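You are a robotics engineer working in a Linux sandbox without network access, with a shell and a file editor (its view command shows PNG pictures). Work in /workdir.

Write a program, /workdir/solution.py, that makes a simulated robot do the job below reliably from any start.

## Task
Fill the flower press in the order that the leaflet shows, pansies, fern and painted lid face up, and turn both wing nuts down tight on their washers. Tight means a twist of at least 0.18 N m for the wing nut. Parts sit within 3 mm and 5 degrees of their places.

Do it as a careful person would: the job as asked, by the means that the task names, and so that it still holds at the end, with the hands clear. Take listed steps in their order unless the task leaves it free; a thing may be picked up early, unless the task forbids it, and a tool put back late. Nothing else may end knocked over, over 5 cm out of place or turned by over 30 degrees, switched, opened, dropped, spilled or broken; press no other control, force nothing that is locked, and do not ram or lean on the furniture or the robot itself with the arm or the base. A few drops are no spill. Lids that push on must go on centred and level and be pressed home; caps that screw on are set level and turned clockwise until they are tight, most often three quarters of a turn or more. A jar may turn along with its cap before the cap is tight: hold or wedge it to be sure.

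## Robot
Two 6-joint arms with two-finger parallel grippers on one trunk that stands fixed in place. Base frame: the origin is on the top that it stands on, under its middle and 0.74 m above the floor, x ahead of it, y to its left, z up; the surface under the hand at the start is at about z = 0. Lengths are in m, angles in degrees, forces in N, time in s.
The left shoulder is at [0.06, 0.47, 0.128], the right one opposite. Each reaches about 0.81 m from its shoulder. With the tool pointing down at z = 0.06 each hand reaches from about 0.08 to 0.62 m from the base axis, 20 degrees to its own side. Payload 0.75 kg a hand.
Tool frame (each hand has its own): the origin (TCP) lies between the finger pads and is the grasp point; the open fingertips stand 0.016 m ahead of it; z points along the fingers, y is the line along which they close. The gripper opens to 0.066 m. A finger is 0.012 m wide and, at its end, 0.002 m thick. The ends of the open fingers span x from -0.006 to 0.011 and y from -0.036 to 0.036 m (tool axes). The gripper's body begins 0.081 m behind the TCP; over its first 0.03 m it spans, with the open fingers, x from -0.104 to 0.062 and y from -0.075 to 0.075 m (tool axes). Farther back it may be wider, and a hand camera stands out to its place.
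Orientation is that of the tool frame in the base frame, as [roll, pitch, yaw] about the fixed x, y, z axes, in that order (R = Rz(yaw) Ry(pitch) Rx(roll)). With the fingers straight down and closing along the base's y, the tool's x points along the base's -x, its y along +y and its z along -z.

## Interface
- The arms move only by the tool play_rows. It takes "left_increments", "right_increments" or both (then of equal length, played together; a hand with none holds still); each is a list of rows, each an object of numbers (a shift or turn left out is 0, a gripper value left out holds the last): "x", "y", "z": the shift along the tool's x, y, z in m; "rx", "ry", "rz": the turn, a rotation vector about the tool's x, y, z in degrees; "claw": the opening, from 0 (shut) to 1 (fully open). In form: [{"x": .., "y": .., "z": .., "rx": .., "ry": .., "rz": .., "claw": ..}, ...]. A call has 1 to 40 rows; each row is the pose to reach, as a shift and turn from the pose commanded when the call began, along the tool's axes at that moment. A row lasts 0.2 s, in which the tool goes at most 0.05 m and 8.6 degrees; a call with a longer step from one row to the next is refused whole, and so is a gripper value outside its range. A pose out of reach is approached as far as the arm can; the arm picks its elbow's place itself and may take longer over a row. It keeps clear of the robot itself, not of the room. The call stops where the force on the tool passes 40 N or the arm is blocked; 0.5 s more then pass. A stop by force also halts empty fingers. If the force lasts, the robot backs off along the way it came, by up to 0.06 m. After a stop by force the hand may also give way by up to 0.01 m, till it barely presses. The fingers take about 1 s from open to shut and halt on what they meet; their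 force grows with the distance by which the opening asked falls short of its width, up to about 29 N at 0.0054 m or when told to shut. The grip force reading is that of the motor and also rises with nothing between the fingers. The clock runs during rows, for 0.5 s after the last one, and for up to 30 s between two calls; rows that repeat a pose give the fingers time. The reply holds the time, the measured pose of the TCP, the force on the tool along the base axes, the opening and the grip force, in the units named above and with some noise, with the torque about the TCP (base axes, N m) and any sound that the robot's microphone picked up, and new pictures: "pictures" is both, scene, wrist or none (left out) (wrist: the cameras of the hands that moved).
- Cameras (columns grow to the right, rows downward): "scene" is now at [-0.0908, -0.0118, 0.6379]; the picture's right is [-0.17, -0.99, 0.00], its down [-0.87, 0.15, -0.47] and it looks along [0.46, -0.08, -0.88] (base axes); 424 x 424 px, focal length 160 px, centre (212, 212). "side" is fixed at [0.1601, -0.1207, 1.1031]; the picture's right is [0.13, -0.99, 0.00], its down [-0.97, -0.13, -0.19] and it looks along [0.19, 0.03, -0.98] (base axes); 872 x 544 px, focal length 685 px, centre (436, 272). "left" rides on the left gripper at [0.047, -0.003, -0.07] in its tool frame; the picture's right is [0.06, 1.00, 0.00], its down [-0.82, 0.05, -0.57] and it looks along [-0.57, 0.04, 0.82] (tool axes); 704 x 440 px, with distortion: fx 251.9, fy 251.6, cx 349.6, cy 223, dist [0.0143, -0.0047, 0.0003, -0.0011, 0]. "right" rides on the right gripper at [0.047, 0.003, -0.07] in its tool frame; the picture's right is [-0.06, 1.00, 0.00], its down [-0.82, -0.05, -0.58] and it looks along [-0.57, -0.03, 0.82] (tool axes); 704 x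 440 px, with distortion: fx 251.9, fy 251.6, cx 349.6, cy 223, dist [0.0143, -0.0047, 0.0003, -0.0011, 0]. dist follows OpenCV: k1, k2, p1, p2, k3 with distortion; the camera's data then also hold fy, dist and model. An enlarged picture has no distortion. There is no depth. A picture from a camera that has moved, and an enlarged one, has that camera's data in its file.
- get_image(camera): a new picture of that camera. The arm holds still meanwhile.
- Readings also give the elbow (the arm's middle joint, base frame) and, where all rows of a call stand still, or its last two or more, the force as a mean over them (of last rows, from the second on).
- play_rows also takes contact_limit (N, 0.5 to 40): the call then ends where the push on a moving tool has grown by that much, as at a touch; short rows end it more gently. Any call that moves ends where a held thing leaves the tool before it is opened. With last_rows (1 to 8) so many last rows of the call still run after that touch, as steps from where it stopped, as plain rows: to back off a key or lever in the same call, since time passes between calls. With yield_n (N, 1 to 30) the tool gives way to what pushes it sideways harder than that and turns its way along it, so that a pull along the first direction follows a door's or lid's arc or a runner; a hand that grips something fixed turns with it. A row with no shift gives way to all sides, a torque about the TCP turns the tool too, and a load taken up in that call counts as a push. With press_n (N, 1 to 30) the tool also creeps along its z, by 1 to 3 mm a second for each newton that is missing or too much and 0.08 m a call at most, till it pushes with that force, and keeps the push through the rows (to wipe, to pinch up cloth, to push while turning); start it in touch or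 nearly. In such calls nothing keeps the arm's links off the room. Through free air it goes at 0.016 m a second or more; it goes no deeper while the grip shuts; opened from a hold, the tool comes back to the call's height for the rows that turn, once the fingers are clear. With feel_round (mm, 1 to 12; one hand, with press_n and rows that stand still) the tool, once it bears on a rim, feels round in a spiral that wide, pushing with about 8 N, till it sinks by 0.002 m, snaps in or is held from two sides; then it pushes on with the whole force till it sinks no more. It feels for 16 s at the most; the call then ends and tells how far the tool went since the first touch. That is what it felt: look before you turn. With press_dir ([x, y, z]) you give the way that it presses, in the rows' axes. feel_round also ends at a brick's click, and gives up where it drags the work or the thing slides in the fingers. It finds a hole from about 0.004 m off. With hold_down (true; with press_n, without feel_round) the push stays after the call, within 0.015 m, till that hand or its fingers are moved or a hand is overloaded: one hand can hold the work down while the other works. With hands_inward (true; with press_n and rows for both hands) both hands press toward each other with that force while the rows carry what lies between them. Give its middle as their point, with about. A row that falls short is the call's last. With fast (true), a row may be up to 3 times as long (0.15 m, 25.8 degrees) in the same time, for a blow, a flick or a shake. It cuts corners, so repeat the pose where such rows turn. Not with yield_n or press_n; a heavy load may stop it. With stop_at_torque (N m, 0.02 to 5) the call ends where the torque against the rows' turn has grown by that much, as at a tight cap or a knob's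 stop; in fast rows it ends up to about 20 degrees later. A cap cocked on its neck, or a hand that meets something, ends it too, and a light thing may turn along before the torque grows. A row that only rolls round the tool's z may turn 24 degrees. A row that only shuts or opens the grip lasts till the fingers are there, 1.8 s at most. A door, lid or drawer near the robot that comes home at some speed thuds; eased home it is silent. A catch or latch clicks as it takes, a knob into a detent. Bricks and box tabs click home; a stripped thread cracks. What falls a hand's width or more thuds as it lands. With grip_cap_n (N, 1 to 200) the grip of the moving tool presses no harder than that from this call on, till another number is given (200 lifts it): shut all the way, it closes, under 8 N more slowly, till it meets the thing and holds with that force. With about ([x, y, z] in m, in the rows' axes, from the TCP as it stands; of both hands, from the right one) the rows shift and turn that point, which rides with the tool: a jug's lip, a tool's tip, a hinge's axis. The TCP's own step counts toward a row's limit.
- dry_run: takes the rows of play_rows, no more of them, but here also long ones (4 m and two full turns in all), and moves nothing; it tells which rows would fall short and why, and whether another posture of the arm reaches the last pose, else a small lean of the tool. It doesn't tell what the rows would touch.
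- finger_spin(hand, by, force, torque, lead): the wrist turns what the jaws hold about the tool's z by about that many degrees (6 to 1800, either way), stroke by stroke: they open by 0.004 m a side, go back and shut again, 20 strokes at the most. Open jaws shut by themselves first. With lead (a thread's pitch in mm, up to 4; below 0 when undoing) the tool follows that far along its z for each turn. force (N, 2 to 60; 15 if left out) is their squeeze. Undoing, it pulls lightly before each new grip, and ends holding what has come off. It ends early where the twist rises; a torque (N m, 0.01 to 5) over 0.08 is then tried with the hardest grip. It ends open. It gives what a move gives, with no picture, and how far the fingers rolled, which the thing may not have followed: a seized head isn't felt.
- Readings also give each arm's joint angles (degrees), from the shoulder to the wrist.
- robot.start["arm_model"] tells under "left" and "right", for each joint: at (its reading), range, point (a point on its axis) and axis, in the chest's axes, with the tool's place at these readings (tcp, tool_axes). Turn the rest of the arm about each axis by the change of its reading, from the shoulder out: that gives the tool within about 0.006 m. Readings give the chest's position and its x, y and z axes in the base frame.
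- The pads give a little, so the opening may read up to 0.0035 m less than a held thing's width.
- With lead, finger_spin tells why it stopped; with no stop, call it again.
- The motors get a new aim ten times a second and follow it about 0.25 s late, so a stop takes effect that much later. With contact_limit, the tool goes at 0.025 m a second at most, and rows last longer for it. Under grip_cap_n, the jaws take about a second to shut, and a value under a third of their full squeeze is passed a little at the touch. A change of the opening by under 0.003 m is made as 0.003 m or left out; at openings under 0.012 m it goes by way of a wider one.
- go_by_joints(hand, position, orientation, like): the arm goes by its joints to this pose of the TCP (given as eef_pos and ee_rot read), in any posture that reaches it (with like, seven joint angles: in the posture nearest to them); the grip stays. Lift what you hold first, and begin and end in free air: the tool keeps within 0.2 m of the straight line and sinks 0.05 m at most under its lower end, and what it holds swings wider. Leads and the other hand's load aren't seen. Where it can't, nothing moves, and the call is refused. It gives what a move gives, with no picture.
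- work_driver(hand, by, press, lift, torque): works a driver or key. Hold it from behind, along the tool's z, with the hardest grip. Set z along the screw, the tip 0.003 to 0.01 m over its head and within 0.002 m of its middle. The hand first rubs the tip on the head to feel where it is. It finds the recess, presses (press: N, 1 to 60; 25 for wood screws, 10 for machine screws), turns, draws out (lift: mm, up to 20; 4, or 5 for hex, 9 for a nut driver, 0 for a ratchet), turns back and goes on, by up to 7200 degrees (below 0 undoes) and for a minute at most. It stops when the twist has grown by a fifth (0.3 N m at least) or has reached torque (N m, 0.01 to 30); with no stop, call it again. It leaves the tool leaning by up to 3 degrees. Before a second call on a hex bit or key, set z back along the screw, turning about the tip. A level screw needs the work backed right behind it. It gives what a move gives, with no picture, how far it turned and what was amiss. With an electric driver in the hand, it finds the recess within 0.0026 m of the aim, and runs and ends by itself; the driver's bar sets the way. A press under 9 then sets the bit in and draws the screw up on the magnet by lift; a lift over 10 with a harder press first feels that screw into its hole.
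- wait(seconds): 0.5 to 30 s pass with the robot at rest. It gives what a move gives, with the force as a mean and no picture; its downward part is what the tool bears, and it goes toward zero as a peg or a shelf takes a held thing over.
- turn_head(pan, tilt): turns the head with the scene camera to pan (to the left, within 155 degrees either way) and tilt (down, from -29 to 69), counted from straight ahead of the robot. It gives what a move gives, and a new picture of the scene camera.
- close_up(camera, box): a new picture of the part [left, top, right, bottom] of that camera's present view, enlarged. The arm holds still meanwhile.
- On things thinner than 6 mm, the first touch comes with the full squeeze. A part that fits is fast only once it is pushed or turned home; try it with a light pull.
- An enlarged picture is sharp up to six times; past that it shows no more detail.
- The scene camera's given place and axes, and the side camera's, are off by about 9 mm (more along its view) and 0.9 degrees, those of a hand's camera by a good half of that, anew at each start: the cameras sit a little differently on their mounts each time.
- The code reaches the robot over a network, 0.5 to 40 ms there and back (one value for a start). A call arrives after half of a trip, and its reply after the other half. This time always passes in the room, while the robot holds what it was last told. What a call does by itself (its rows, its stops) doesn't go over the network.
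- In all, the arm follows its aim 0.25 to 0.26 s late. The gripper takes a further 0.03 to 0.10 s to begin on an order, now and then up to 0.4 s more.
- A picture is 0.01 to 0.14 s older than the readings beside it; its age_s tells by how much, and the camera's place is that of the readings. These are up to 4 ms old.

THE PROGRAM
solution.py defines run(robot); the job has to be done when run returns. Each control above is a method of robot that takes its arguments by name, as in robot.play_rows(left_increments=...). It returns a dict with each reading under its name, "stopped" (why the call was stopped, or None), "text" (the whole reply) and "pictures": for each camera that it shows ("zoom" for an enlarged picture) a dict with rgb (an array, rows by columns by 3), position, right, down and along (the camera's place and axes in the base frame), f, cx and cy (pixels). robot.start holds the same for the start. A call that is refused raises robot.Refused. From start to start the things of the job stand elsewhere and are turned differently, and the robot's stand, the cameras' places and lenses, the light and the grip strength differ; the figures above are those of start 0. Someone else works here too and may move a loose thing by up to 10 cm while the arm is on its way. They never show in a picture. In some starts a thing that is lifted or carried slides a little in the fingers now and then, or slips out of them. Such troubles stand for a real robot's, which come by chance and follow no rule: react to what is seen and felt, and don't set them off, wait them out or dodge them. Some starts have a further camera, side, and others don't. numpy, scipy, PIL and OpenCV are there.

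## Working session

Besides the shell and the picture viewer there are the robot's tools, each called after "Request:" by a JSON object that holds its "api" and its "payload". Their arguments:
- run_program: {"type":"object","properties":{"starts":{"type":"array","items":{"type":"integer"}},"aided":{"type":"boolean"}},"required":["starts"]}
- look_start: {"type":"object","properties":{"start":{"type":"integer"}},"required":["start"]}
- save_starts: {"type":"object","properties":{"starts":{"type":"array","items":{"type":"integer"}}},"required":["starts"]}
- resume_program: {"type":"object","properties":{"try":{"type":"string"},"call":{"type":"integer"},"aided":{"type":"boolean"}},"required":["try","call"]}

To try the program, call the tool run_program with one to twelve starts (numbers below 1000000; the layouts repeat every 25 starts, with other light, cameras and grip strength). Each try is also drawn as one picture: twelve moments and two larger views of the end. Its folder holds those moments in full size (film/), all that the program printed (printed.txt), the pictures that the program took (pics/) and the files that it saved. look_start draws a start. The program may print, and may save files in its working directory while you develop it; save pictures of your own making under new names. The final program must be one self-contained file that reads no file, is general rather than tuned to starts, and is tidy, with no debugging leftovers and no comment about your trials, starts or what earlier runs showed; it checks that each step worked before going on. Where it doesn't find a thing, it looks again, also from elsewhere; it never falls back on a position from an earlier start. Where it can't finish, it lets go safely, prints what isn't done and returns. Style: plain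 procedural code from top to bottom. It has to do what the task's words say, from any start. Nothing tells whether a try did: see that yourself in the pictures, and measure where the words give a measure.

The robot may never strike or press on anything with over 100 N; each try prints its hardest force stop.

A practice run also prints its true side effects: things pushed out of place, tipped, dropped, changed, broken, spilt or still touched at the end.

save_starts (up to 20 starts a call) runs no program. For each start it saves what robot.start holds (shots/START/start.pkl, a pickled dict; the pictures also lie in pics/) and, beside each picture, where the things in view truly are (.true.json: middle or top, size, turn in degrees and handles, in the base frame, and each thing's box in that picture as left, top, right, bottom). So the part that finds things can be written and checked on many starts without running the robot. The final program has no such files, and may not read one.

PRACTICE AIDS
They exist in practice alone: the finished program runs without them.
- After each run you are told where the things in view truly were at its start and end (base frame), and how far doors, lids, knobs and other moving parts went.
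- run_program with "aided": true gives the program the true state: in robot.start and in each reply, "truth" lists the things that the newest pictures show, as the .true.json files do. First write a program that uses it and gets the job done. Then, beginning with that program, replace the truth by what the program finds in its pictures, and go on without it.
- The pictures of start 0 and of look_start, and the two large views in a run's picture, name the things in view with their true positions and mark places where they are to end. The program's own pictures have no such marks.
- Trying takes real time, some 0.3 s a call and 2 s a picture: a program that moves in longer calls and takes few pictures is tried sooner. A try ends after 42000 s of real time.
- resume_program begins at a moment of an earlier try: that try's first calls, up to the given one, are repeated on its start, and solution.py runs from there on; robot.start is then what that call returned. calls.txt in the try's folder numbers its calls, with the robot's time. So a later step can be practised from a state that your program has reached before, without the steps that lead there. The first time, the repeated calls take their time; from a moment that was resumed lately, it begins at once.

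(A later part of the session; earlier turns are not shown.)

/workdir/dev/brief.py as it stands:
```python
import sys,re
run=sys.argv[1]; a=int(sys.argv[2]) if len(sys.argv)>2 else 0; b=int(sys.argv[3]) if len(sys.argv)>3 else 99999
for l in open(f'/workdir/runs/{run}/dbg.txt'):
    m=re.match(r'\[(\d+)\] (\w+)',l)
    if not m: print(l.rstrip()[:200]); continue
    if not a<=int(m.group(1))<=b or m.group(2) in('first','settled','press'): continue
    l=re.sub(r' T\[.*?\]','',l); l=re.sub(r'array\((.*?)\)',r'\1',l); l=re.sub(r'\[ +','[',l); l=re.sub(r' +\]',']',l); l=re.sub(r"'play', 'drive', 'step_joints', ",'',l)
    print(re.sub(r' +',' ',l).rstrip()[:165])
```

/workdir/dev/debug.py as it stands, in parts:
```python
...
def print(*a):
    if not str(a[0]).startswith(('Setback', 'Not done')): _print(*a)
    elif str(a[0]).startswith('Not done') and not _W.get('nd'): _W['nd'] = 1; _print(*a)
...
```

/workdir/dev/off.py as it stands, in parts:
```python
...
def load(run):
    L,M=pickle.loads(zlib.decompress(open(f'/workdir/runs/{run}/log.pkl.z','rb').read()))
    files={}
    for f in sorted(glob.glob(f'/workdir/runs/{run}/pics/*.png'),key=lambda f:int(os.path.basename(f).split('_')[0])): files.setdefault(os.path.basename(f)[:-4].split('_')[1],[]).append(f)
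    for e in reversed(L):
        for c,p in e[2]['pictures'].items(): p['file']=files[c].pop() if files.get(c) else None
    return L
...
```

Request:
{"api": "resume_program", "payload": {"try": "056_start235", "call": 670, "aided": true}}

```text
start 235: the program ran to its end; ended at 2036 s after 464 calls; force stops 0; side effects: none; picture: runs/059_start235/film.png
truly, at the start (base frame, m): flower press base middle [0.451, -0.06, 0.05], turned -18.0 degrees; corrugated card middle [0.386, 0.045, 0.023], turned -180.0 degrees; pansy blotter middle [0.39, -0.351, 0.023], turned -180.0 degrees; felt pad middle [0.389, -0.267, 0.023], turned -180.0 degrees; corrugated card middle [0.385, 0.213, 0.023], turned -180.0 degrees; fern blotter middle [0.386, 0.129, 0.023], turned -180.0 degrees; felt pad middle [0.385, 0.297, 0.023], turned -180.0 degrees; corrugated card middle [0.391, -0.519, 0.023], turned -180.0 degrees; painted press lid middle [0.39, -0.435, 0.027], turned -180.0 degrees; thick washer middle [0.297, -0.017, 0.023], turned 90.0 degrees; thick washer middle [0.298, -0.207, 0.023], turned 90.0 degrees; wing nut middle [0.236, -0.198, 0.02], turned 26.0 degrees; wing nut middle [0.249, 0.017, 0.02], turned -61.0 degrees; flower press project board middle [0.368, -0.111, 0.011], turned -90.0 degrees; red cloth weight middle [0.663, 0.238, 0.05], turned 90.0 degrees; folded baby t-shirt middle [0.696, 0.238, 0.03], turned 91.0 degrees
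truly, at the end (base frame, m): flower press base middle [0.222, -0.015, 0.05], turned -92.0 degrees; corrugated card middle [0.222, -0.014, 0.032], turned 88.0 degrees; pansy blotter middle [0.222, -0.016, 0.036], turned -92.0 degrees; felt pad middle [0.222, -0.016, 0.04], turned -92.0 degrees; corrugated card middle [0.222, -0.014, 0.044], turned 88.0 degrees; fern blotter middle [0.222, -0.015, 0.048], turned -92.0 degrees; felt pad middle [0.222, -0.015, 0.052], turned 88.0 degrees; corrugated card middle [0.222, -0.016, 0.056], turned -92.0 degrees; painted press lid middle [0.222, -0.015, 0.064], turned -92.0 degrees; thick washer middle [0.225, 0.065, 0.071], turned 129.0 degrees; thick washer middle [0.218, -0.095, 0.071], turned 177.0 degrees; wing nut middle [0.219, -0.095, 0.083], turned 141.0 degrees; wing nut middle [0.226, 0.065, 0.083], turned -46.0 degrees; dress form middle [0.65, 0.62, 0.424], turned to -0.0 degrees (shut 0.0, open 360.0)
truly, parts that move: dress form turns from 0 (shut) to 360 (open) degrees: -0 at the start, -0 to -0 on the way, -0 at the end
calls 465 cpu 51 setbacks 0
```

```bash
cd /workdir; cp dev/final_054.py solution.py; python3 dev/brief.py 059_start235 670 760 | cut -c1-200 | head -30; diff -r src dev/src_056 | head -120
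```

```text
[678] located nut [('0.76', [-229.9, 140.8]), ('0.73', [-128.1, -150.8])]
[682] closer nut 0.83 [-229.4 142.9 5.9] tilt 115 roll -1 | [-229.6 142.9 6.] y-70 t118
[682] merits left ['0.30/19/2', '0.12/19/24', '-0.35/-161/2', '-2.71/-161/18']
[688] closer nut 0.86 [-229.4 142.7 5.8] tilt 116 roll -6 | [-229.6 142.9 6.] y-70 t118
[692] gripped l p[-233.7 141.1 16.9] yaw22.6 z[1.9 0.7] gap35.3 gf4.6 F[-0.3 -2.5 -0.4] miss [-1.2 -0.6 0.6] merit 0.8
[695] hold 0.94 moved 0.8 [-13. -0.5 6.8] z [52.2 1.8] at [-220.6 146.3 38.6] tilt [-48. -18.3] | [-228.6 142.9 34.] y-69 t118
[699] down l p[-136. 315.5 30.7] yaw-0.1 z[-24.5 0.1] gap35.0 gf12.5 F[-4.7 3.4 1.6]
[702] MARK next: put on the left wing nut t=1234 cpu=7
[707] located nut [('0.88', [-136.6, 317.]), ('0.72', [-128.4, -150.6])]
[712] closer nut 0.89 [-136.1 317.2 19.8] tilt 90 roll 18 | [-136.3 317.2 20.] y-92 t90
[712] merits left ['1.50/-156/18', '1.35/24/24', '0.57/150/18', '0.45/-30/24', '0.21/24/2', '0.21/-156/2']
[717] closer nut 0.91 [-136.1 317.2 19.7] tilt 91 roll 19 | [-136.3 317.2 20.] y-92 t90
[723] gripped l p[-149.4 301.3 29.4] yaw-154.9 z[16.1 7.5] gap8.8 gf18.6 F[1.3 -3.2 -0.1] miss [-1. -0.5 0.6] merit 0.0
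[726] hold 0.94 moved 6.6 [22.9 -4.4 17.3] z [-49.1 -25.6] at [-126.8 317.9 51.] tilt [-57.3 0.9] | [-137.3 318.2 51.] y-90 t90
[732] down l p[-91.3 277.5 42.] yaw-144.7 z[-44.2 -6.8] gap8.8 gf18.2 F[-7.2 5.1 1.3]
[735] MARK next: put on the left wing nut t=1295 cpu=14
[740] located nut [('0.77', [-90.9, 288.8]), ('0.69', [-128.2, -150.6])]
[744] closer nut 0.76 [-92.5 287.9 22.9] tilt 0 roll 0 | [-92.5 287.9 23.] y-59 t0
[744] merits left ['1.12/-60/0', '0.24/120/0', '0.15/30/0', '0.15/30/22', '0.15/-150/0', '0.15/-150/22']
[749] closer nut 0.82 [-92.4 287.8 22.9] tilt 0 roll 0 | [-92.5 287.9 23.] y-59 t0
[753] gripped l p[-91.3 284.8 29.3] yaw-59.5 z[-0.2 -0.2] gap12.9 gf22.6 F[2.4 -1.6 0.3] miss [-0.4 -0.4 -0.7] merit 0
[756] hold 0.91 moved 0.9 [3.4 -0.1 16.] z [1.1 0.6] at [-94.3 288.1 44.4] tilt [0.1 1.7] | [-94.5 287.9 54.] y-59 t1
[760] down l p[-127.4 319.4 30.1] yaw-44.4 z[-0.2 0.7] gap12.9 gf22.9 F[-1.2 2.1 2.6]
diff -r src/p1_core.py dev/src_056/p1_core.py
187,194d186
< def send_rows(w, arm, rows, aim, **options):
<     """Play rows that lead the arm to the joint angles aim. Gives why they ended before that, if they did."""
<     reply = take_readings(w, w["robot"].play_rows(**{arm["name"] + "_increments": rows}, **options))
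<     stopped = reply["stopped"] or ("out of reach" if "out of reach" in reply["text"] else None)
<     arm["aim"] = arm["q"].copy() if stopped else aim
<     return stopped
< 
< 
204c196,198
<     return send_rows(w, arm, rows, inverse(arm, *poses[-1]), **options)
---
>     reply = take_readings(w, w["robot"].play_rows(**{arm["name"] + "_increments": rows}, **options))
>     arm["aim"] = arm["q"].copy() if reply["stopped"] else inverse(arm, *poses[-1])
>     return reply
222,224c216,218
<         stopped, poses = play(w, arm, poses[:count]), poses[count:]
<         if stopped:
<             raise Setback(f"the {arm['name']} arm was stopped: {stopped}")
---
>         reply, poses = play(w, arm, poses[:count]), poses[count:]
>         if reply["stopped"]:
>             raise Setback(f"the {arm['name']} arm was stopped: {reply['stopped']}")
301c295,297
<     return send_rows(w, arm, rows, arm["aim"] + by * np.eye(6)[5], **options)
---
>     reply = take_readings(w, w["robot"].play_rows(**{arm["name"] + "_increments": rows}, **options))
>     arm["aim"] = arm["q"].copy() if reply["stopped"] else arm["aim"] + by * np.eye(6)[5]
>     return reply["stopped"]
diff -r src/p2_vision.py dev/src_056/p2_vision.py
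358,365d357
< def off_the_edge(view, thing):
<     """A part that shows beyond the board's edge lies on the table, further down the line of sight."""
<     if (abs(middle_of(thing)[:2]) < BOARD + 0.004).all():
<         return thing
<     drop = MAT if thing["kind"] == "nut" else thing["p"][2]
<     return dict(thing, p=thing["p"] + (thing["p"] - view["p"]) * drop / (view["p"][2] - thing["p"][2]))
< 
< 
369c361
<     found = [off_the_edge(view, thing) for view, side in zip(views, (1, -1)) for x, y, half in tiles
---
>     found = [thing for view, side in zip(views, (1, -1)) for x, y, half in tiles
diff -r src/p3_hands.py dev/src_056/p3_hands.py
131c131
<     """The least distance of the hand, but for its fingertips, from the board, what stands on it and the robot's trunk."""
---
>     """The least distance of the hand, but for its fingertips, from the board and what stands on it."""
137,138c137
<     trunk = (disc(0.03, np.arange(0.05, 0.25, 0.02), count=8) - w["board"][0]) @ w["board"][1]
<     points = (np.r_[w["maps"]["tops"], studs, lid, trunk] - p) @ R
---
>     points = (np.r_[w["maps"]["tops"], studs, lid] - p) @ R
252,254c251
<         # On the table, fingertips that are to take the wings stay above the board's edge.
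<         pad = PAD - (0.01 if floor else 0.003) * UP
<         grips = [(p + 0.001 * UP - A @ PAD, A, HUB_SIDES, mark) if by_hub else (p + 0.015 * UP - A @ pad, A, WING_TIPS, 0.9)
---
>         grips = [(p + 0.001 * UP - A @ PAD, A, HUB_SIDES, mark) if by_hub else (p + 0.015 * UP - A @ (PAD - 0.01 * UP), A, WING_TIPS, 0.9)
353c350
<     planned, grip = grip, best_grip(w, arm, thing, view)
---
>     grip = best_grip(w, arm, thing, view)
355d351
<         w["failed grips"].append((arm["name"], planned["p"], planned["R"][:, 1]))
```

```bash
cd /workdir; python3 dev/final.py; awk 'length>140{print FILENAME": "FNR}' solution.py; python3 -m pyflakes solution.py 2>/dev/null; python3 - <<'E'
import ast,re
s=open('/workdir/solution.py').read(); t=ast.parse(s)
names=[n.name for n in t.body if isinstance(n,(ast.FunctionDef,ast.ClassDef))]+[x.id for n in t.body if isinstance(n,ast.Assign) for tt in n.targets for x in ast.walk(tt) if isinstance(x,ast.Name)]
print([n for n in names if len(re.findall(r'\b'+n+r'\b',s))<2], len(s.splitlines()), '#D' in s)
E
cp solution.py dev/final_060.py; cp -r src dev/src_060
```

```text
1910 lines; longest 140 ; over 140: 0
blank runs 0
['run'] 1910 False
```

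Request:
{"api": "run_program", "payload": {"starts": [5024,5025,5026,5027,5028,5029,5030,5031,5032,5033,5034,5035]}}

```text
start 5024: the program ran to its end; ended at 1596 s after 894 calls; force stops 0; side effects: none; picture: runs/060_start5024/film.png
truly, at the start (base frame, m): flower press base middle [0.481, -0.083, 0.05], turned 24.0 degrees; corrugated card middle [0.4, 0.062, 0.023], turned 179.0 degrees; pansy blotter middle [0.392, -0.334, 0.023], turned 179.0 degrees; felt pad middle [0.393, -0.25, 0.023], turned 179.0 degrees; corrugated card middle [0.403, 0.23, 0.023], turned 179.0 degrees; fern blotter middle [0.401, 0.146, 0.023], turned 179.0 degrees; felt pad middle [0.405, 0.314, 0.023], turned 179.0 degrees; corrugated card middle [0.388, -0.502, 0.023], turned 179.0 degrees; painted press lid middle [0.39, -0.418, 0.027], turned 179.0 degrees; thick washer middle [0.308, 0.002, 0.023], turned 89.0 degrees; thick washer middle [0.305, -0.188, 0.023], turned 89.0 degrees; wing nut middle [0.26, -0.047, 0.02], turned -68.0 degrees; wing nut middle [0.249, -0.108, 0.02], turned 105.0 degrees; flower press project board middle [0.376, -0.094, 0.011], turned -91.0 degrees; red cloth weight middle [0.663, 0.238, 0.05], turned 90.0 degrees; folded baby t-shirt middle [0.696, 0.238, 0.03], turned 91.0 degrees
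truly, at the end (base frame, m): flower press base middle [0.234, 0.001, 0.05], turned 88.0 degrees; corrugated card middle [0.234, 0.002, 0.032], turned 88.0 degrees; pansy blotter middle [0.235, 0.001, 0.036], turned -92.0 degrees; felt pad middle [0.234, 0.001, 0.04], turned -92.0 degrees; corrugated card middle [0.234, 0.002, 0.044], turned 88.0 degrees; fern blotter middle [0.235, 0.001, 0.048], turned -92.0 degrees; felt pad middle [0.233, 0.002, 0.052], turned 88.0 degrees; corrugated card middle [0.233, 0.001, 0.056], turned -92.0 degrees; painted press lid middle [0.233, 0.0, 0.064], turned -92.0 degrees; thick washer middle [0.236, 0.081, 0.071], turned -2.0 degrees; thick washer middle [0.231, -0.079, 0.071], turned -172.0 degrees; wing nut middle [0.237, 0.081, 0.083], turned 118.0 degrees; wing nut middle [0.232, -0.079, 0.083], turned -53.0 degrees; dress form middle [0.65, 0.62, 0.424], turned to -0.0 degrees (shut 0.0, open 360.0)
truly, parts that move: dress form turns from 0 (shut) to 360 (open) degrees: -0 at the start, -0 to -0 on the way, -0 at the end
Setback: the left arm was stopped: stopped in row 7 (left hand): the held thing left the tool; the commanded pose is now the measured one.
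Setback: the card is not seen in its place on the press.

start 5025: the program ran to its end; ended at 1771 s after 999 calls; force stops 0; side effects: none; picture: runs/060_start5025/film.png
truly, at the start (base frame, m): flower press base middle [0.438, -0.142, 0.05], turned 125.0 degrees; corrugated card middle [0.398, 0.015, 0.023], turned -180.0 degrees; pansy blotter middle [0.398, -0.381, 0.023], turned -180.0 degrees; felt pad middle [0.398, -0.297, 0.023], turned -180.0 degrees; corrugated card middle [0.398, 0.183, 0.023], turned -180.0 degrees; fern blotter middle [0.398, 0.099, 0.023], turned -180.0 degrees; felt pad middle [0.397, 0.267, 0.023], turned -180.0 degrees; corrugated card middle [0.398, -0.549, 0.023], turned -180.0 degrees; painted press lid middle [0.398, -0.465, 0.027], turned -180.0 degrees; thick washer middle [0.308, -0.046, 0.023], turned 90.0 degrees; thick washer middle [0.308, -0.236, 0.023], turned 90.0 degrees; wing nut middle [0.256, -0.19, 0.02], turned -97.0 degrees; wing nut middle [0.251, -0.259, 0.02], turned 125.0 degrees; flower press project board middle [0.378, -0.141, 0.011], turned -90.0 degrees; red cloth weight middle [0.663, 0.238, 0.05], turned 90.0 degrees; folded baby t-shirt middle [0.696, 0.238, 0.03], turned 91.0 degrees
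truly, at the end (base frame, m): flower press base middle [0.231, -0.005, 0.05], turned 82.0 degrees; corrugated card middle [0.231, -0.005, 0.032], turned 82.0 degrees; pansy blotter middle [0.231, -0.006, 0.036], turned -98.0 degrees; felt pad middle [0.231, -0.005, 0.04], turned -98.0 degrees; corrugated card middle [0.231, -0.004, 0.044], turned 82.0 degrees; fern blotter middle [0.232, -0.006, 0.048], turned -98.0 degrees; felt pad middle [0.232, -0.005, 0.052], turned 82.0 degrees; corrugated card middle [0.232, -0.005, 0.056], turned -98.0 degrees; painted press lid middle [0.231, -0.006, 0.064], turned -98.0 degrees; thick washer middle [0.243, 0.073, 0.071], turned -10.0 degrees; thick washer middle [0.221, -0.084, 0.071], turned 172.0 degrees; wing nut middle [0.243, 0.074, 0.083], turned -119.0 degrees; wing nut middle [0.22, -0.084, 0.083], turned -81.0 degrees; dress form middle [0.65, 0.62, 0.424], turned to -0.0 degrees (shut 0.0, open 360.0)
truly, parts that move: dress form turns from 0 (shut) to 360 (open) degrees: -0 at the start, -0 to -0 on the way, -0 at the end
Setback: the nut is not seen sitting right between the fingers.

start 5026: the program ran to its end; ended at 1714 s after 945 calls; force stops 0; side effects: none; picture: runs/060_start5026/film.png
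truly, at the start (base frame, m): flower press base middle [0.471, -0.064, 0.05], turned -35.0 degrees; corrugated card middle [0.395, 0.066, 0.023], turned -180.0 degrees; pansy blotter middle [0.395, -0.33, 0.023], turned -180.0 degrees; felt pad middle [0.395, -0.246, 0.023], turned -180.0 degrees; corrugated card middle [0.395, 0.234, 0.023], turned -180.0 degrees; fern blotter middle [0.395, 0.15, 0.023], turned -180.0 degrees; felt pad middle [0.395, 0.318, 0.023], turned -180.0 degrees; corrugated card middle [0.395, -0.498, 0.023], turned -180.0 degrees; painted press lid middle [0.395, -0.414, 0.027], turned -180.0 degrees; thick washer middle [0.305, 0.005, 0.023], turned 90.0 degrees; thick washer middle [0.305, -0.185, 0.023], turned 90.0 degrees; wing nut middle [0.235, -0.296, 0.02], turned -39.0 degrees; wing nut middle [0.246, -0.011, 0.02], turned 86.0 degrees; flower press project board middle [0.375, -0.09, 0.011], turned -90.0 degrees; red cloth weight middle [0.663, 0.238, 0.05], turned 90.0 degrees; flower press leaflet middle [0.725, -0.103, 0.133], turned -93.0 degrees
truly, at the end (base frame, m): flower press base middle [0.23, 0.016, 0.05], turned -91.0 degrees; corrugated card middle [0.23, 0.016, 0.032], turned 89.0 degrees; pansy blotter middle [0.23, 0.016, 0.036], turned -91.0 degrees; felt pad middle [0.23, 0.016, 0.04], turned 89.0 degrees; corrugated card middle [0.23, 0.016, 0.044], turned 89.0 degrees; fern blotter middle [0.23, 0.016, 0.048], turned -91.0 degrees; felt pad middle [0.23, 0.017, 0.052], turned 89.0 degrees; corrugated card middle [0.23, 0.015, 0.056], turned -91.0 degrees; painted press lid middle [0.23, 0.016, 0.064], turned -91.0 degrees; thick washer middle [0.232, 0.095, 0.071], turned 6.0 degrees; thick washer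 middle [0.229, -0.064, 0.071], turned 178.0 degrees; wing nut middle [0.228, -0.064, 0.083], turned -11.0 degrees; wing nut middle [0.231, 0.096, 0.083], turned -43.0 degrees; dress form middle [0.65, 0.62, 0.424], turned to -0.0 degrees (shut 0.0, open 360.0)
truly, parts that move: dress form turns from 0 (shut) to 360 (open) degrees: -0 at the start, -0 to -0 on the way, -0 at the end
Setback: the nut is no longer between the fingers.
Setback: the left arm was stopped: stopped in row 11 (left hand): the held thing left the tool; the commanded pose is now the measured one.
Setback: the felt is not seen in its place on the press.

start 5027: the program ran to its end; ended at 1621 s after 909 calls; force stops 0; side effects: none; picture: runs/060_start5027/film.png
truly, at the start (base frame, m): flower press base middle [0.449, -0.039, 0.05], turned -166.0 degrees; corrugated card middle [0.377, 0.061, 0.023], turned 180.0 degrees; pansy blotter middle [0.377, -0.335, 0.023], turned 180.0 degrees; felt pad middle [0.377, -0.251, 0.023], turned 180.0 degrees; corrugated card middle [0.377, 0.229, 0.023], turned 180.0 degrees; fern blotter middle [0.377, 0.145, 0.023], turned 180.0 degrees; felt pad middle [0.377, 0.313, 0.023], turned 180.0 degrees; corrugated card middle [0.376, -0.503, 0.023], turned 180.0 degrees; painted press lid middle [0.376, -0.419, 0.027], turned 180.0 degrees; thick washer middle [0.287, 0.0, 0.023], turned 90.0 degrees; thick washer middle [0.287, -0.19, 0.023], turned 90.0 degrees; wing nut middle [0.265, -0.087, 0.02], turned -151.0 degrees; wing nut middle [0.224, -0.244, 0.02], turned 71.0 degrees; flower press project board middle [0.357, -0.095, 0.011], turned -90.0 degrees; flower press leaflet middle [0.69, -0.091, 0.133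], turned -95.0 degrees
truly, at the end (base frame, m): flower press base middle [0.211, 0.007, 0.05], turned 84.0 degrees; corrugated card middle [0.211, 0.007, 0.044], turned 84.0 degrees; pansy blotter middle [0.211, 0.006, 0.036], turned -96.0 degrees; felt pad middle [0.211, 0.007, 0.04], turned -96.0 degrees; corrugated card middle [0.211, 0.006, 0.032], turned 84.0 degrees; fern blotter middle [0.211, 0.007, 0.048], turned -96.0 degrees; felt pad middle [0.211, 0.008, 0.052], turned 84.0 degrees; corrugated card middle [0.211, 0.007, 0.056], turned -96.0 degrees; painted press lid middle [0.21, 0.006, 0.064], turned -96.0 degrees; thick washer middle [0.22, 0.086, 0.071], turned -6.0 degrees; thick washer middle [0.204, -0.073, 0.071], turned 174.0 degrees; wing nut middle [0.219, 0.086, 0.083], turned -124.0 degrees; wing nut middle [0.203, -0.073, 0.083], turned -44.0 degrees; dress form middle [0.65, 0.62, 0.424], turned to -0.0 degrees (shut 0.0, open 360.0)
truly, parts that move: dress form turns from 0 (shut) to 360 (open) degrees: -0 at the start, -0 to -0 on the way, -0 at the end
Setback: the left arm was stopped: stopped in row 7 (left hand): the held thing left the tool; the commanded pose is now the measured one.
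Setback: the card is not seen in its place on the press.

start 5028: the program ran to its end; ended at 1657 s after 916 calls; force stops 0; side effects: none; picture: runs/060_start5028/film.png
truly, at the start (base frame, m): flower press base middle [0.456, -0.029, 0.05], turned 15.0 degrees; corrugated card middle [0.397, 0.066, 0.023], turned -180.0 degrees; pansy blotter middle [0.398, -0.33, 0.023], turned -180.0 degrees; felt pad middle [0.398, -0.246, 0.023], turned -180.0 degrees; corrugated card middle [0.397, 0.234, 0.023], turned -180.0 degrees; fern blotter middle [0.397, 0.15, 0.023], turned -180.0 degrees; felt pad middle [0.397, 0.318, 0.023], turned -180.0 degrees; corrugated card middle [0.398, -0.498, 0.023], turned -180.0 degrees; painted press lid middle [0.398, -0.414, 0.027], turned -180.0 degrees; thick washer middle [0.307, 0.004, 0.023], turned 90.0 degrees; thick washer middle [0.308, -0.186, 0.023], turned 90.0 degrees; wing nut middle [0.253, 0.196, 0.02], turned 13.0 degrees; wing nut middle [0.215, 0.007, 0.02], turned -131.0 degrees; flower press project board middle [0.377, -0.09, 0.011], turned -90.0 degrees; red cloth weight middle [0.663, 0.238, 0.05], turned 90.0 degrees; flower press leaflet middle [0.727, -0.108, 0.133], turned -90.0 degrees
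truly, at the end (base frame, m): flower press base middle [0.235, 0.007, 0.05], turned 91.0 degrees; corrugated card middle [0.235, 0.007, 0.032], turned -89.0 degrees; pansy blotter middle [0.235, 0.008, 0.036], turned -89.0 degrees; felt pad middle [0.235, 0.007, 0.04], turned -89.0 degrees; corrugated card middle [0.235, 0.007, 0.044], turned -89.0 degrees; fern blotter middle [0.235, 0.006, 0.048], turned -89.0 degrees; felt pad middle [0.235, 0.007, 0.052], turned 91.0 degrees; corrugated card middle [0.235, 0.006, 0.056], turned -89.0 degrees; painted press lid middle [0.235, 0.007, 0.064], turned -89.0 degrees; thick washer middle [0.234, 0.087, 0.071], turned 1.0 degrees; thick washer middle [0.236, -0.072, 0.071], turned -179.0 degrees; wing nut middle [0.234, 0.087, 0.083], turned 122.0 degrees; wing nut middle [0.236, -0.073, 0.083], turned 95.0 degrees; dress form middle [0.65, 0.62, 0.424], turned to -0.0 degrees (shut 0.0, open 360.0)
truly, parts that move: dress form turns from 0 (shut) to 360 (open) degrees: -0 at the start, -0 to -0 on the way, -0 at the end

start 5029: the program ran to its end; ended at 1696 s after 986 calls; force stops 0; side effects: none; picture: runs/060_start5029/film.png
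truly, at the start (base frame, m): flower press base middle [0.435, -0.114, 0.05], turned -56.0 degrees; corrugated card middle [0.373, 0.04, 0.023], turned -179.0 degrees; pansy blotter middle [0.379, -0.356, 0.023], turned -179.0 degrees; felt pad middle [0.377, -0.272, 0.023], turned -179.0 degrees; corrugated card middle [0.371, 0.208, 0.023], turned -179.0 degrees; fern blotter middle [0.372, 0.124, 0.023], turned -179.0 degrees; felt pad middle [0.37, 0.292, 0.023], turned -179.0 degrees; corrugated card middle [0.381, -0.524, 0.023], turned -179.0 degrees; painted press lid middle [0.38, -0.44, 0.027], turned -179.0 degrees; thick washer middle [0.284, -0.022, 0.023], turned 91.0 degrees; thick washer middle [0.287, -0.212, 0.023], turned 91.0 degrees; wing nut middle [0.195, -0.116, 0.02], turned 2.0 degrees; wing nut middle [0.206, 0.017, 0.02], turned 20.0 degrees; flower press project board middle [0.355, -0.116, 0.011], turned -89.0 degrees; flower press leaflet middle [0.675, -0.099, 0.133], turned -92.0 degrees; red cloth weight middle [0.663, 0.238, 0.05], turned 90.0 degrees
truly, at the end (base frame, m): flower press base middle [0.209, 0.007, 0.05], turned -90.0 degrees; corrugated card middle [0.209, 0.006, 0.044], turned 90.0 degrees; pansy blotter middle [0.209, 0.006, 0.036], turned -90.0 degrees; felt pad middle [0.209, 0.007, 0.04], turned -90.0 degrees; corrugated card middle [0.209, 0.006, 0.032], turned 90.0 degrees; fern blotter middle [0.209, 0.007, 0.048], turned -90.0 degrees; felt pad middle [0.209, 0.007, 0.052], turned 90.0 degrees; corrugated card middle [0.209, 0.006, 0.056], turned -90.0 degrees; painted press lid middle [0.209, 0.006, 0.064], turned -90.0 degrees; thick washer middle [0.21, 0.086, 0.071], turned -8.0 degrees; thick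 washer middle [0.209, -0.073, 0.071], turned -179.0 degrees; wing nut middle [0.209, -0.073, 0.083], turned -9.0 degrees; wing nut middle [0.209, 0.087, 0.083], turned 153.0 degrees; dress form middle [0.65, 0.62, 0.424], turned to -0.0 degrees (shut 0.0, open 360.0)
truly, parts that move: dress form turns from 0 (shut) to 360 (open) degrees: -0 at the start, -0 to -0 on the way, -0 at the end
Setback: the hand's camera does not show the nut where it was seen before.

start 5030: the program ran to its end; ended at 1827 s after 1019 calls; force stops 0; side effects: none; picture: runs/060_start5030/film.png
truly, at the start (base frame, m): flower press base middle [0.469, -0.065, 0.05], turned -28.0 degrees; corrugated card middle [0.389, 0.061, 0.023], turned 179.0 degrees; pansy blotter middle [0.383, -0.335, 0.023], turned 179.0 degrees; felt pad middle [0.384, -0.251, 0.023], turned 179.0 degrees; corrugated card middle [0.391, 0.229, 0.023], turned 179.0 degrees; fern blotter middle [0.39, 0.145, 0.023], turned 179.0 degrees; felt pad middle [0.393, 0.313, 0.023], turned 179.0 degrees; corrugated card middle [0.38, -0.503, 0.023], turned 179.0 degrees; painted press lid middle [0.382, -0.419, 0.027], turned 179.0 degrees; thick washer middle [0.298, 0.001, 0.023], turned 89.0 degrees; thick washer middle [0.295, -0.189, 0.023], turned 89.0 degrees; wing nut middle [0.216, -0.03, 0.02], turned 40.0 degrees; wing nut middle [0.199, -0.181, 0.02], turned -83.0 degrees; flower press project board middle [0.366, -0.095, 0.011], turned -91.0 degrees; flower press leaflet middle [0.696, -0.084, 0.133], turned -87.0 degrees; red cloth weight middle [0.663, 0.238, 0.05], turned 90.0 degrees
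truly, at the end (base frame, m): flower press base middle [0.224, 0.018, 0.05], turned -93.0 degrees; corrugated card middle [0.224, 0.019, 0.032], turned 87.0 degrees; pansy blotter middle [0.224, 0.019, 0.036], turned -93.0 degrees; felt pad middle [0.224, 0.018, 0.04], turned -93.0 degrees; corrugated card middle [0.224, 0.018, 0.044], turned 87.0 degrees; fern blotter middle [0.224, 0.019, 0.048], turned -93.0 degrees; felt pad middle [0.224, 0.018, 0.052], turned 87.0 degrees; corrugated card middle [0.224, 0.019, 0.056], turned -93.0 degrees; painted press lid middle [0.224, 0.018, 0.064], turned -94.0 degrees; thick washer middle [0.23, 0.099, 0.071], turned -4.0 degrees; thick washer middle [0.219, -0.061, 0.071], turned 176.0 degrees; wing nut middle [0.229, 0.098, 0.083], turned 125.0 degrees; wing nut middle [0.22, -0.062, 0.083], turned 159.0 degrees; dress form middle [0.65, 0.62, 0.424], turned to -0.0 degrees (shut 0.0, open 360.0)
truly, parts that move: dress form turns from 0 (shut) to 360 (open) degrees: -0 at the start, -0 to -0 on the way, -0 at the end
Setback: the right arm was stopped: stopped in row 7 (right hand): the held thing left the tool; the commanded pose is now the measured one.
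Setback: the felt is not seen in its place on the press.
Setback: the left arm was stopped: stopped in row 7 (left hand): the held thing left the tool; the commanded pose is now the measured one.
Setback: the card is not seen in its place on the press.
Setback: the left arm was stopped: stopped in row 7 (left hand): the held thing left the tool; the commanded pose is now the measured one.
Setback: the fern is not seen in its place on the press.
Setback: the washer sits askew between the fingers.

start 5031: the program ran to its end; ended at 1611 s after 909 calls; force stops 0; side effects: none; picture: runs/060_start5031/film.png
truly, at the start (base frame, m): flower press base middle [0.467, -0.102, 0.05], turned 118.0 degrees; corrugated card middle [0.374, 0.042, 0.023], turned -179.0 degrees; pansy blotter middle [0.377, -0.354, 0.023], turned -179.0 degrees; felt pad middle [0.377, -0.27, 0.023], turned -179.0 degrees; corrugated card middle [0.372, 0.21, 0.023], turned -179.0 degrees; fern blotter middle [0.373, 0.126, 0.023], turned -179.0 degrees; felt pad middle [0.371, 0.294, 0.023], turned -179.0 degrees; corrugated card middle [0.379, -0.522, 0.023], turned -179.0 degrees; painted press lid middle [0.378, -0.438, 0.027], turned -179.0 degrees; thick washer middle [0.284, -0.02, 0.023], turned 91.0 degrees; thick washer middle [0.286, -0.21, 0.023], turned 91.0 degrees; wing nut middle [0.215, -0.039, 0.02], turned 12.0 degrees; wing nut middle [0.189, -0.221, 0.02], turned 170.0 degrees; flower press project board middle [0.355, -0.115, 0.011], turned -89.0 degrees; red cloth weight middle [0.663, 0.238, 0.05], turned 90.0 degrees; flower press leaflet middle [0.713, -0.096, 0.133], turned -82.0 degrees
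truly, at the end (base frame, m): flower press base middle [0.21, -0.015, 0.05], turned 87.0 degrees; corrugated card middle [0.21, -0.015, 0.032], turned 87.0 degrees; pansy blotter middle [0.21, -0.015, 0.036], turned -93.0 degrees; felt pad middle [0.21, -0.014, 0.04], turned -93.0 degrees; corrugated card middle [0.21, -0.014, 0.044], turned 87.0 degrees; fern blotter middle [0.21, -0.014, 0.048], turned -93.0 degrees; felt pad middle [0.21, -0.014, 0.052], turned 87.0 degrees; corrugated card middle [0.21, -0.016, 0.056], turned -93.0 degrees; painted press lid middle [0.209, -0.015, 0.064], turned -93.0 degrees; thick washer middle [0.214, 0.065, 0.071], turned -3.0 degrees; thick washer middle [0.206, -0.095, 0.071], turned 177.0 degrees; wing nut middle [0.214, 0.065, 0.083], turned -69.0 degrees; wing nut middle [0.206, -0.095, 0.083], turned 126.0 degrees; dress form middle [0.65, 0.62, 0.424], turned to -0.0 degrees (shut 0.0, open 360.0)
truly, parts that move: dress form turns from 0 (shut) to 360 (open) degrees: -0 at the start, -0 to -0 on the way, -0 at the end

start 5032: the program ran to its end; ended at 1576 s after 869 calls; force stops 0; side effects: none; picture: runs/060_start5032/film.png
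truly, at the start (base frame, m): flower press base middle [0.439, -0.106, 0.05], turned 139.0 degrees; corrugated card middle [0.397, 0.015, 0.023], turned 180.0 degrees; pansy blotter middle [0.396, -0.381, 0.023], turned 180.0 degrees; felt pad middle [0.396, -0.297, 0.023], turned 180.0 degrees; corrugated card middle [0.397, 0.183, 0.023], turned 180.0 degrees; fern blotter middle [0.397, 0.099, 0.023], turned 180.0 degrees; felt pad middle [0.398, 0.267, 0.023], turned 180.0 degrees; corrugated card middle [0.396, -0.549, 0.023], turned 180.0 degrees; painted press lid middle [0.396, -0.465, 0.027], turned 180.0 degrees; thick washer middle [0.307, -0.045, 0.023], turned 90.0 degrees; thick washer middle [0.306, -0.235, 0.023], turned 90.0 degrees; wing nut middle [0.218, -0.146, 0.02], turned -76.0 degrees; wing nut middle [0.244, 0.002, 0.02], turned 86.0 degrees; flower press project board middle [0.377, -0.141, 0.011], turned -90.0 degrees; red cloth weight middle [0.663, 0.238, 0.05], turned 90.0 degrees; folded baby t-shirt middle [0.696, 0.238, 0.03], turned 91.0 degrees
truly, at the end (base frame, m): flower press base middle [0.232, -0.023, 0.05], turned 88.0 degrees; corrugated card middle [0.232, -0.023, 0.032], turned 88.0 degrees; pansy blotter middle [0.231, -0.023, 0.036], turned -92.0 degrees; felt pad middle [0.231, -0.024, 0.04], turned 88.0 degrees; corrugated card middle [0.231, -0.023, 0.044], turned 88.0 degrees; fern blotter middle [0.231, -0.022, 0.048], turned -92.0 degrees; felt pad middle [0.232, -0.023, 0.052], turned 88.0 degrees; corrugated card middle [0.232, -0.023, 0.056], turned -92.0 degrees; painted press lid middle [0.232, -0.024, 0.064], turned -92.0 degrees; thick washer middle [0.235, 0.056, 0.071], turned -2.0 degrees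; thick washer middle [0.229, -0.102, 0.071], turned 178.0 degrees; wing nut middle [0.229, -0.103, 0.083], turned -16.0 degrees; wing nut middle [0.235, 0.057, 0.083], turned -82.0 degrees; dress form middle [0.65, 0.62, 0.424], turned to -0.0 degrees (shut 0.0, open 360.0)
truly, parts that move: dress form turns from 0 (shut) to 360 (open) degrees: -0 at the start, -0 to -0 on the way, -0 at the end

start 5033: the program ran to its end; ended at 1578 s after 905 calls; force stops 0; side effects: none; picture: runs/060_start5033/film.png
truly, at the start (base frame, m): flower press base middle [0.469, -0.051, 0.05], turned -172.0 degrees; corrugated card middle [0.38, 0.141, 0.023], turned -179.0 degrees; pansy blotter middle [0.384, -0.255, 0.023], turned -179.0 degrees; felt pad middle [0.383, -0.171, 0.023], turned -179.0 degrees; corrugated card middle [0.379, 0.309, 0.023], turned -179.0 degrees; fern blotter middle [0.38, 0.225, 0.023], turned -179.0 degrees; felt pad middle [0.378, 0.393, 0.023], turned -179.0 degrees; corrugated card middle [0.385, -0.423, 0.023], turned -179.0 degrees; painted press lid middle [0.385, -0.339, 0.027], turned -179.0 degrees; thick washer middle [0.291, 0.079, 0.023], turned 91.0 degrees; thick washer middle [0.293, -0.111, 0.023], turned 91.0 degrees; wing nut middle [0.256, -0.034, 0.02], turned 167.0 degrees; wing nut middle [0.222, -0.259, 0.02], turned -5.0 degrees; flower press project board middle [0.362, -0.015, 0.011], turned -89.0 degrees
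truly, at the end (base frame, m): flower press base middle [0.214, -0.027, 0.05], turned 88.0 degrees; corrugated card middle [0.214, -0.027, 0.032], turned -92.0 degrees; pansy blotter middle [0.214, -0.027, 0.036], turned -92.0 degrees; felt pad middle [0.213, -0.027, 0.04], turned -92.0 degrees; corrugated card middle [0.213, -0.026, 0.044], turned 88.0 degrees; fern blotter middle [0.213, -0.027, 0.048], turned -92.0 degrees; felt pad middle [0.213, -0.027, 0.052], turned 88.0 degrees; corrugated card middle [0.213, -0.026, 0.056], turned -92.0 degrees; painted press lid middle [0.213, -0.027, 0.064], turned -92.0 degrees; thick washer middle [0.216, 0.053, 0.071], turned -2.0 degrees; thick washer middle [0.212, -0.106, 0.071], turned 179.0 degrees; wing nut middle [0.216, 0.053, 0.083], turned 122.0 degrees; wing nut middle [0.211, -0.107, 0.083], turned -52.0 degrees

start 5034: the program ran to its end; ended at 1705 s after 946 calls; force stops 0; side effects: none; picture: runs/060_start5034/film.png
truly, at the start (base frame, m): flower press base middle [0.378, -0.039, 0.05], turned -161.0 degrees; corrugated card middle [0.39, 0.117, 0.023], turned -179.0 degrees; pansy blotter middle [0.395, -0.279, 0.023], turned -179.0 degrees; felt pad middle [0.394, -0.195, 0.023], turned -179.0 degrees; corrugated card middle [0.388, 0.285, 0.023], turned -179.0 degrees; fern blotter middle [0.389, 0.201, 0.023], turned -179.0 degrees; felt pad middle [0.387, 0.369, 0.023], turned -179.0 degrees; corrugated card middle [0.398, -0.447, 0.023], turned -179.0 degrees; painted press lid middle [0.396, -0.363, 0.027], turned -179.0 degrees; thick washer middle [0.301, 0.055, 0.023], turned 91.0 degrees; thick washer middle [0.304, -0.135, 0.023], turned 91.0 degrees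; wing nut middle [0.224, -0.111, 0.02], turned 38.0 degrees; wing nut middle [0.259, -0.371, 0.02], turned -57.0 degrees; flower press project board middle [0.372, -0.039, 0.011], turned -89.0 degrees; flower press leaflet middle [0.716, 0.0, 0.133], turned -97.0 degrees; yellow baby t-shirt middle [0.709, -0.363, 0.036], its own corners (two of the hem, then the upper outer ends) [[0.686, -0.325, 0.005], [0.765, -0.326, 0.006], [0.704, -0.453, 0.005], [0.634, -0.332, 0.006]], the middle of its top edge [0.656, -0.379, 0.01], 23% lying open
truly, at the end (base frame, m): flower press base middle [0.23, -0.015, 0.05], turned -92.0 degrees; corrugated card middle [0.23, -0.014, 0.032], turned 88.0 degrees; pansy blotter middle [0.23, -0.014, 0.036], turned -92.0 degrees; felt pad middle [0.23, -0.016, 0.04], turned -92.0 degrees; corrugated card middle [0.23, -0.015, 0.044], turned 88.0 degrees; fern blotter middle [0.23, -0.015, 0.048], turned -92.0 degrees; felt pad middle [0.23, -0.015, 0.052], turned 88.0 degrees; corrugated card middle [0.23, -0.016, 0.056], turned -92.0 degrees; painted press lid middle [0.23, -0.015, 0.064], turned -92.0 degrees; thick washer middle [0.234, 0.065, 0.071], turned -3.0 degrees; thick washer middle [0.227, -0.094, 0.071], turned 177.0 degrees; wing nut middle [0.233, 0.065, 0.083], turned 71.0 degrees; wing nut middle [0.227, -0.095, 0.083], turned 123.0 degrees
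Setback: the nut is no longer between the fingers.

start 5035: the program ran to its end; ended at 1532 s after 863 calls; force stops 0; side effects: none; picture: runs/060_start5035/film.png
truly, at the start (base frame, m): flower press base middle [0.451, -0.059, 0.05], turned -18.0 degrees; corrugated card middle [0.386, 0.045, 0.023], turned -180.0 degrees; pansy blotter middle [0.39, -0.351, 0.023], turned -180.0 degrees; felt pad middle [0.389, -0.267, 0.023], turned -180.0 degrees; corrugated card middle [0.385, 0.213, 0.023], turned -180.0 degrees; fern blotter middle [0.386, 0.129, 0.023], turned -180.0 degrees; felt pad middle [0.384, 0.297, 0.023], turned -180.0 degrees; corrugated card middle [0.391, -0.519, 0.023], turned -180.0 degrees; painted press lid middle [0.39, -0.435, 0.027], turned -180.0 degrees; thick washer middle [0.297, -0.017, 0.023], turned 90.0 degrees; thick washer middle [0.298, -0.207, 0.023], turned 90.0 degrees; wing nut middle [0.236, -0.197, 0.02], turned 26.0 degrees; wing nut middle [0.249, 0.017, 0.02], turned -61.0 degrees; flower press project board middle [0.368, -0.111, 0.011], turned -90.0 degrees; red cloth weight middle [0.663, 0.238, 0.05], turned 90.0 degrees; flower press leaflet middle [0.721, -0.107, 0.133], turned -83.0 degrees
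truly, at the end (base frame, m): flower press base middle [0.218, 0.013, 0.05], turned -92.0 degrees; corrugated card middle [0.218, 0.013, 0.032], turned 88.0 degrees; pansy blotter middle [0.218, 0.013, 0.036], turned -92.0 degrees; felt pad middle [0.219, 0.014, 0.04], turned -92.0 degrees; corrugated card middle [0.218, 0.013, 0.044], turned 88.0 degrees; fern blotter middle [0.218, 0.013, 0.048], turned -92.0 degrees; felt pad middle [0.218, 0.013, 0.052], turned 88.0 degrees; corrugated card middle [0.218, 0.013, 0.056], turned -92.0 degrees; painted press lid middle [0.218, 0.012, 0.064], turned -92.0 degrees; thick washer middle [0.221, 0.093, 0.071], turned -2.0 degrees; thick washer middle [0.216, -0.066, 0.071], turned 178.0 degrees; wing nut middle [0.216, -0.067, 0.083], turned 103.0 degrees; wing nut middle [0.221, 0.093, 0.083], turned 136.0 degrees; dress form middle [0.65, 0.62, 0.424], turned to -0.0 degrees (shut 0.0, open 360.0)
truly, parts that move: dress form turns from 0 (shut) to 360 (open) degrees: -0 at the start, -0 to -0 on the way, -0 at the end
Setback: the hand's camera does not show the nut where it was seen before.
```

```bash
cd /workdir; cmp solution.py dev/final_060.py && cmp solution.py runs/060_start5035/solution.py && echo "solution.py = the file that ran"; grep -l "Not done" runs/060_*/printed.txt; grep -c Setback runs/060_*/printed.txt; ls runs/060_start5030 runs/060_start5030/film; ls runs/060_start5030/pics | tail -4; tail -32 runs/060_start5030/calls.txt | cut -c1-170; python3 -c "
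import cv2; print(cv2.imread('runs/060_start5030/film.png').shape)"
```

```text
solution.py = the file that ran
runs/060_start5024/printed.txt:2
runs/060_start5025/printed.txt:1
runs/060_start5026/printed.txt:3
runs/060_start5027/printed.txt:2
runs/060_start5028/printed.txt:0
runs/060_start5029/printed.txt:1
runs/060_start5030/printed.txt:7
runs/060_start5031/printed.txt:0
runs/060_start5032/printed.txt:0
runs/060_start5033/printed.txt:0
runs/060_start5034/printed.txt:1
runs/060_start5035/printed.txt:1
runs/060_start5030:
calls.txt
film
film.png
pics
printed.txt
solution.py

runs/060_start5030/film:
00_0s.png
01_47s.png
02_104s.png
03_172s.png
04_280s.png
05_432s.png
06_664s.png
07_823s.png
08_1019s.png
09_1257s.png
10_1552s.png
11_1827s.png
940_left.json
940_left.png
951_right.json
951_right.png
988 1770.2 s wait
989 1770.2 s get_image
990 1775.9 s play_rows
991 1779.0 s play_rows
992 1781.3 s play_rows
993 1785.2 s play_rows
994 1786.3 s play_rows
995 1787.5 s play_rows
996 1792.4 s play_rows
997 1793.4 s wait
998 1793.4 s get_image
999 1797.2 s play_rows
1000 1799.5 s play_rows
1001 1801.4 s play_rows
1002 1802.3 s play_rows
1003 1803.3 s play_rows
1004 1804.2 s play_rows
1005 1805.1 s play_rows
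1006 1806.2 s play_rows
1007 1807.3 s play_rows
1008 1808.4 s play_rows
1009 1809.5 s play_rows
1010 1810.7 s play_rows
1011 1812.2 s play_rows
1012 1813.5 s play_rows
1013 1814.2 s go_by_joints
1014 1817.9 s play_rows
1015 1818.6 s go_by_joints
1016 1819.8 s play_rows
1017 1821.9 s play_rows
1018 1826.2 s play_rows
1019 1826.9 s go_by_joints
(1000, 1280, 3)
```

View /workdir/runs/060_start5030/film.png

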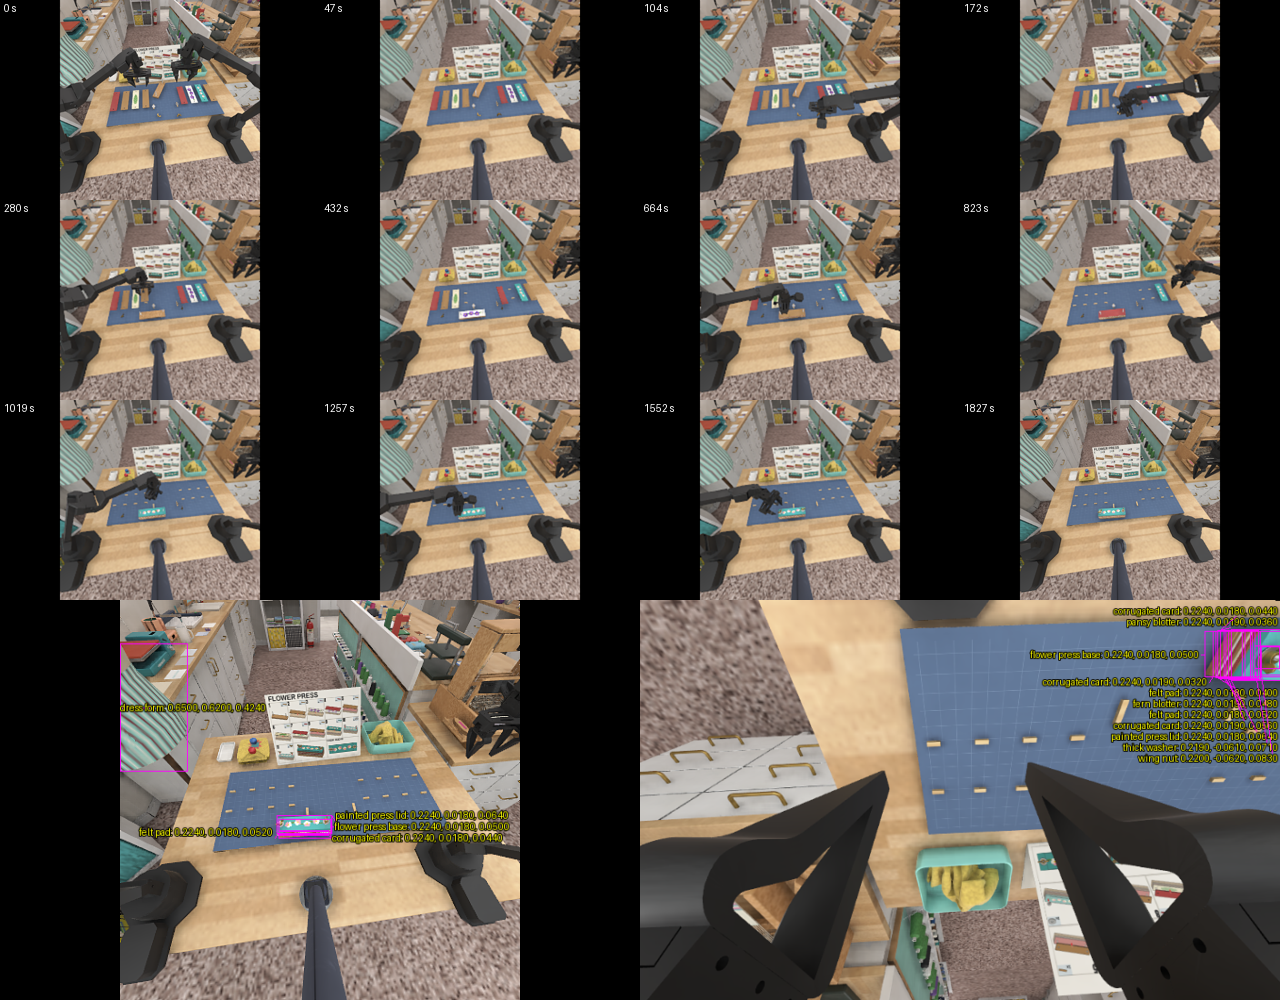

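```bash
cd /workdir; cat > dev/t125.py <<'E'
import glob,json,os,cv2,numpy as np
ends={5024:(.234,.001),5025:(.231,-.005),5026:(.23,.016),5027:(.211,.007),5028:(.235,.007),5029:(.209,.007),5030:(.224,.018),5031:(.21,-.015),5032:(.232,-.023),5033:(.214,-.027),5034:(.23,-.015),5035:(.218,.013)}
rows=[]
for s,(x,y) in ends.items():
    crops=[]
    for f in sorted(glob.glob(f'runs/060_start{s}/pics/*zoom*.png'),key=lambda f:int(os.path.basename(f).split('_')[0])):
        c=json.load(open(f[:-4]+'.json')); im=cv2.imread(f)
        g=lambda *ks: next(c[k] for k in ks if k in c)
        R=np.array([g('right'),g('down'),g('along')]).T
        a,b=np.meshgrid(np.linspace(.13,-.13,210),np.linspace(.055,-.055,90))
        d=(np.dstack([x+b,y+a,0*a+.05])-g('position','pos'))@R
        u=(d[...,:2]/d[...,2:]*g('f','fx')+[g('cx'),g('cy')]).astype(np.float32)
        crops.append(cv2.remap(im,u[...,0],u[...,1],cv2.INTER_CUBIC))
    crops=[k for k in crops if (k[25:65,40:170].sum(-1)>0).mean()>.9]
    def score(k,kind):
        m=k[25:65,40:170].astype(float); B,G,Rr=m[...,0],m[...,1],m[...,2]
        return ((B>G*1.25)&(Rr>G*1.05)).mean() if kind=='p' else ((G>B*1.3)&(G>Rr*1.08)).mean()
    t=np.hstack([max(crops,key=lambda k:score(k,'p')),max(crops,key=lambda k:score(k,'f')),crops[-1]]).copy()
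    cv2.putText(t,str(s),(2,13),0,.45,(0,255,255),1); rows.append(t)
cv2.imwrite('pics/faces_060.png',np.hstack([np.vstack(rows[:6]),np.zeros((540,12,3),np.uint8),np.vstack(rows[6:])]))
E
python3 dev/t125.py; cmp solution.py dev/final_060.py && echo unchanged
```

```text
unchanged
```

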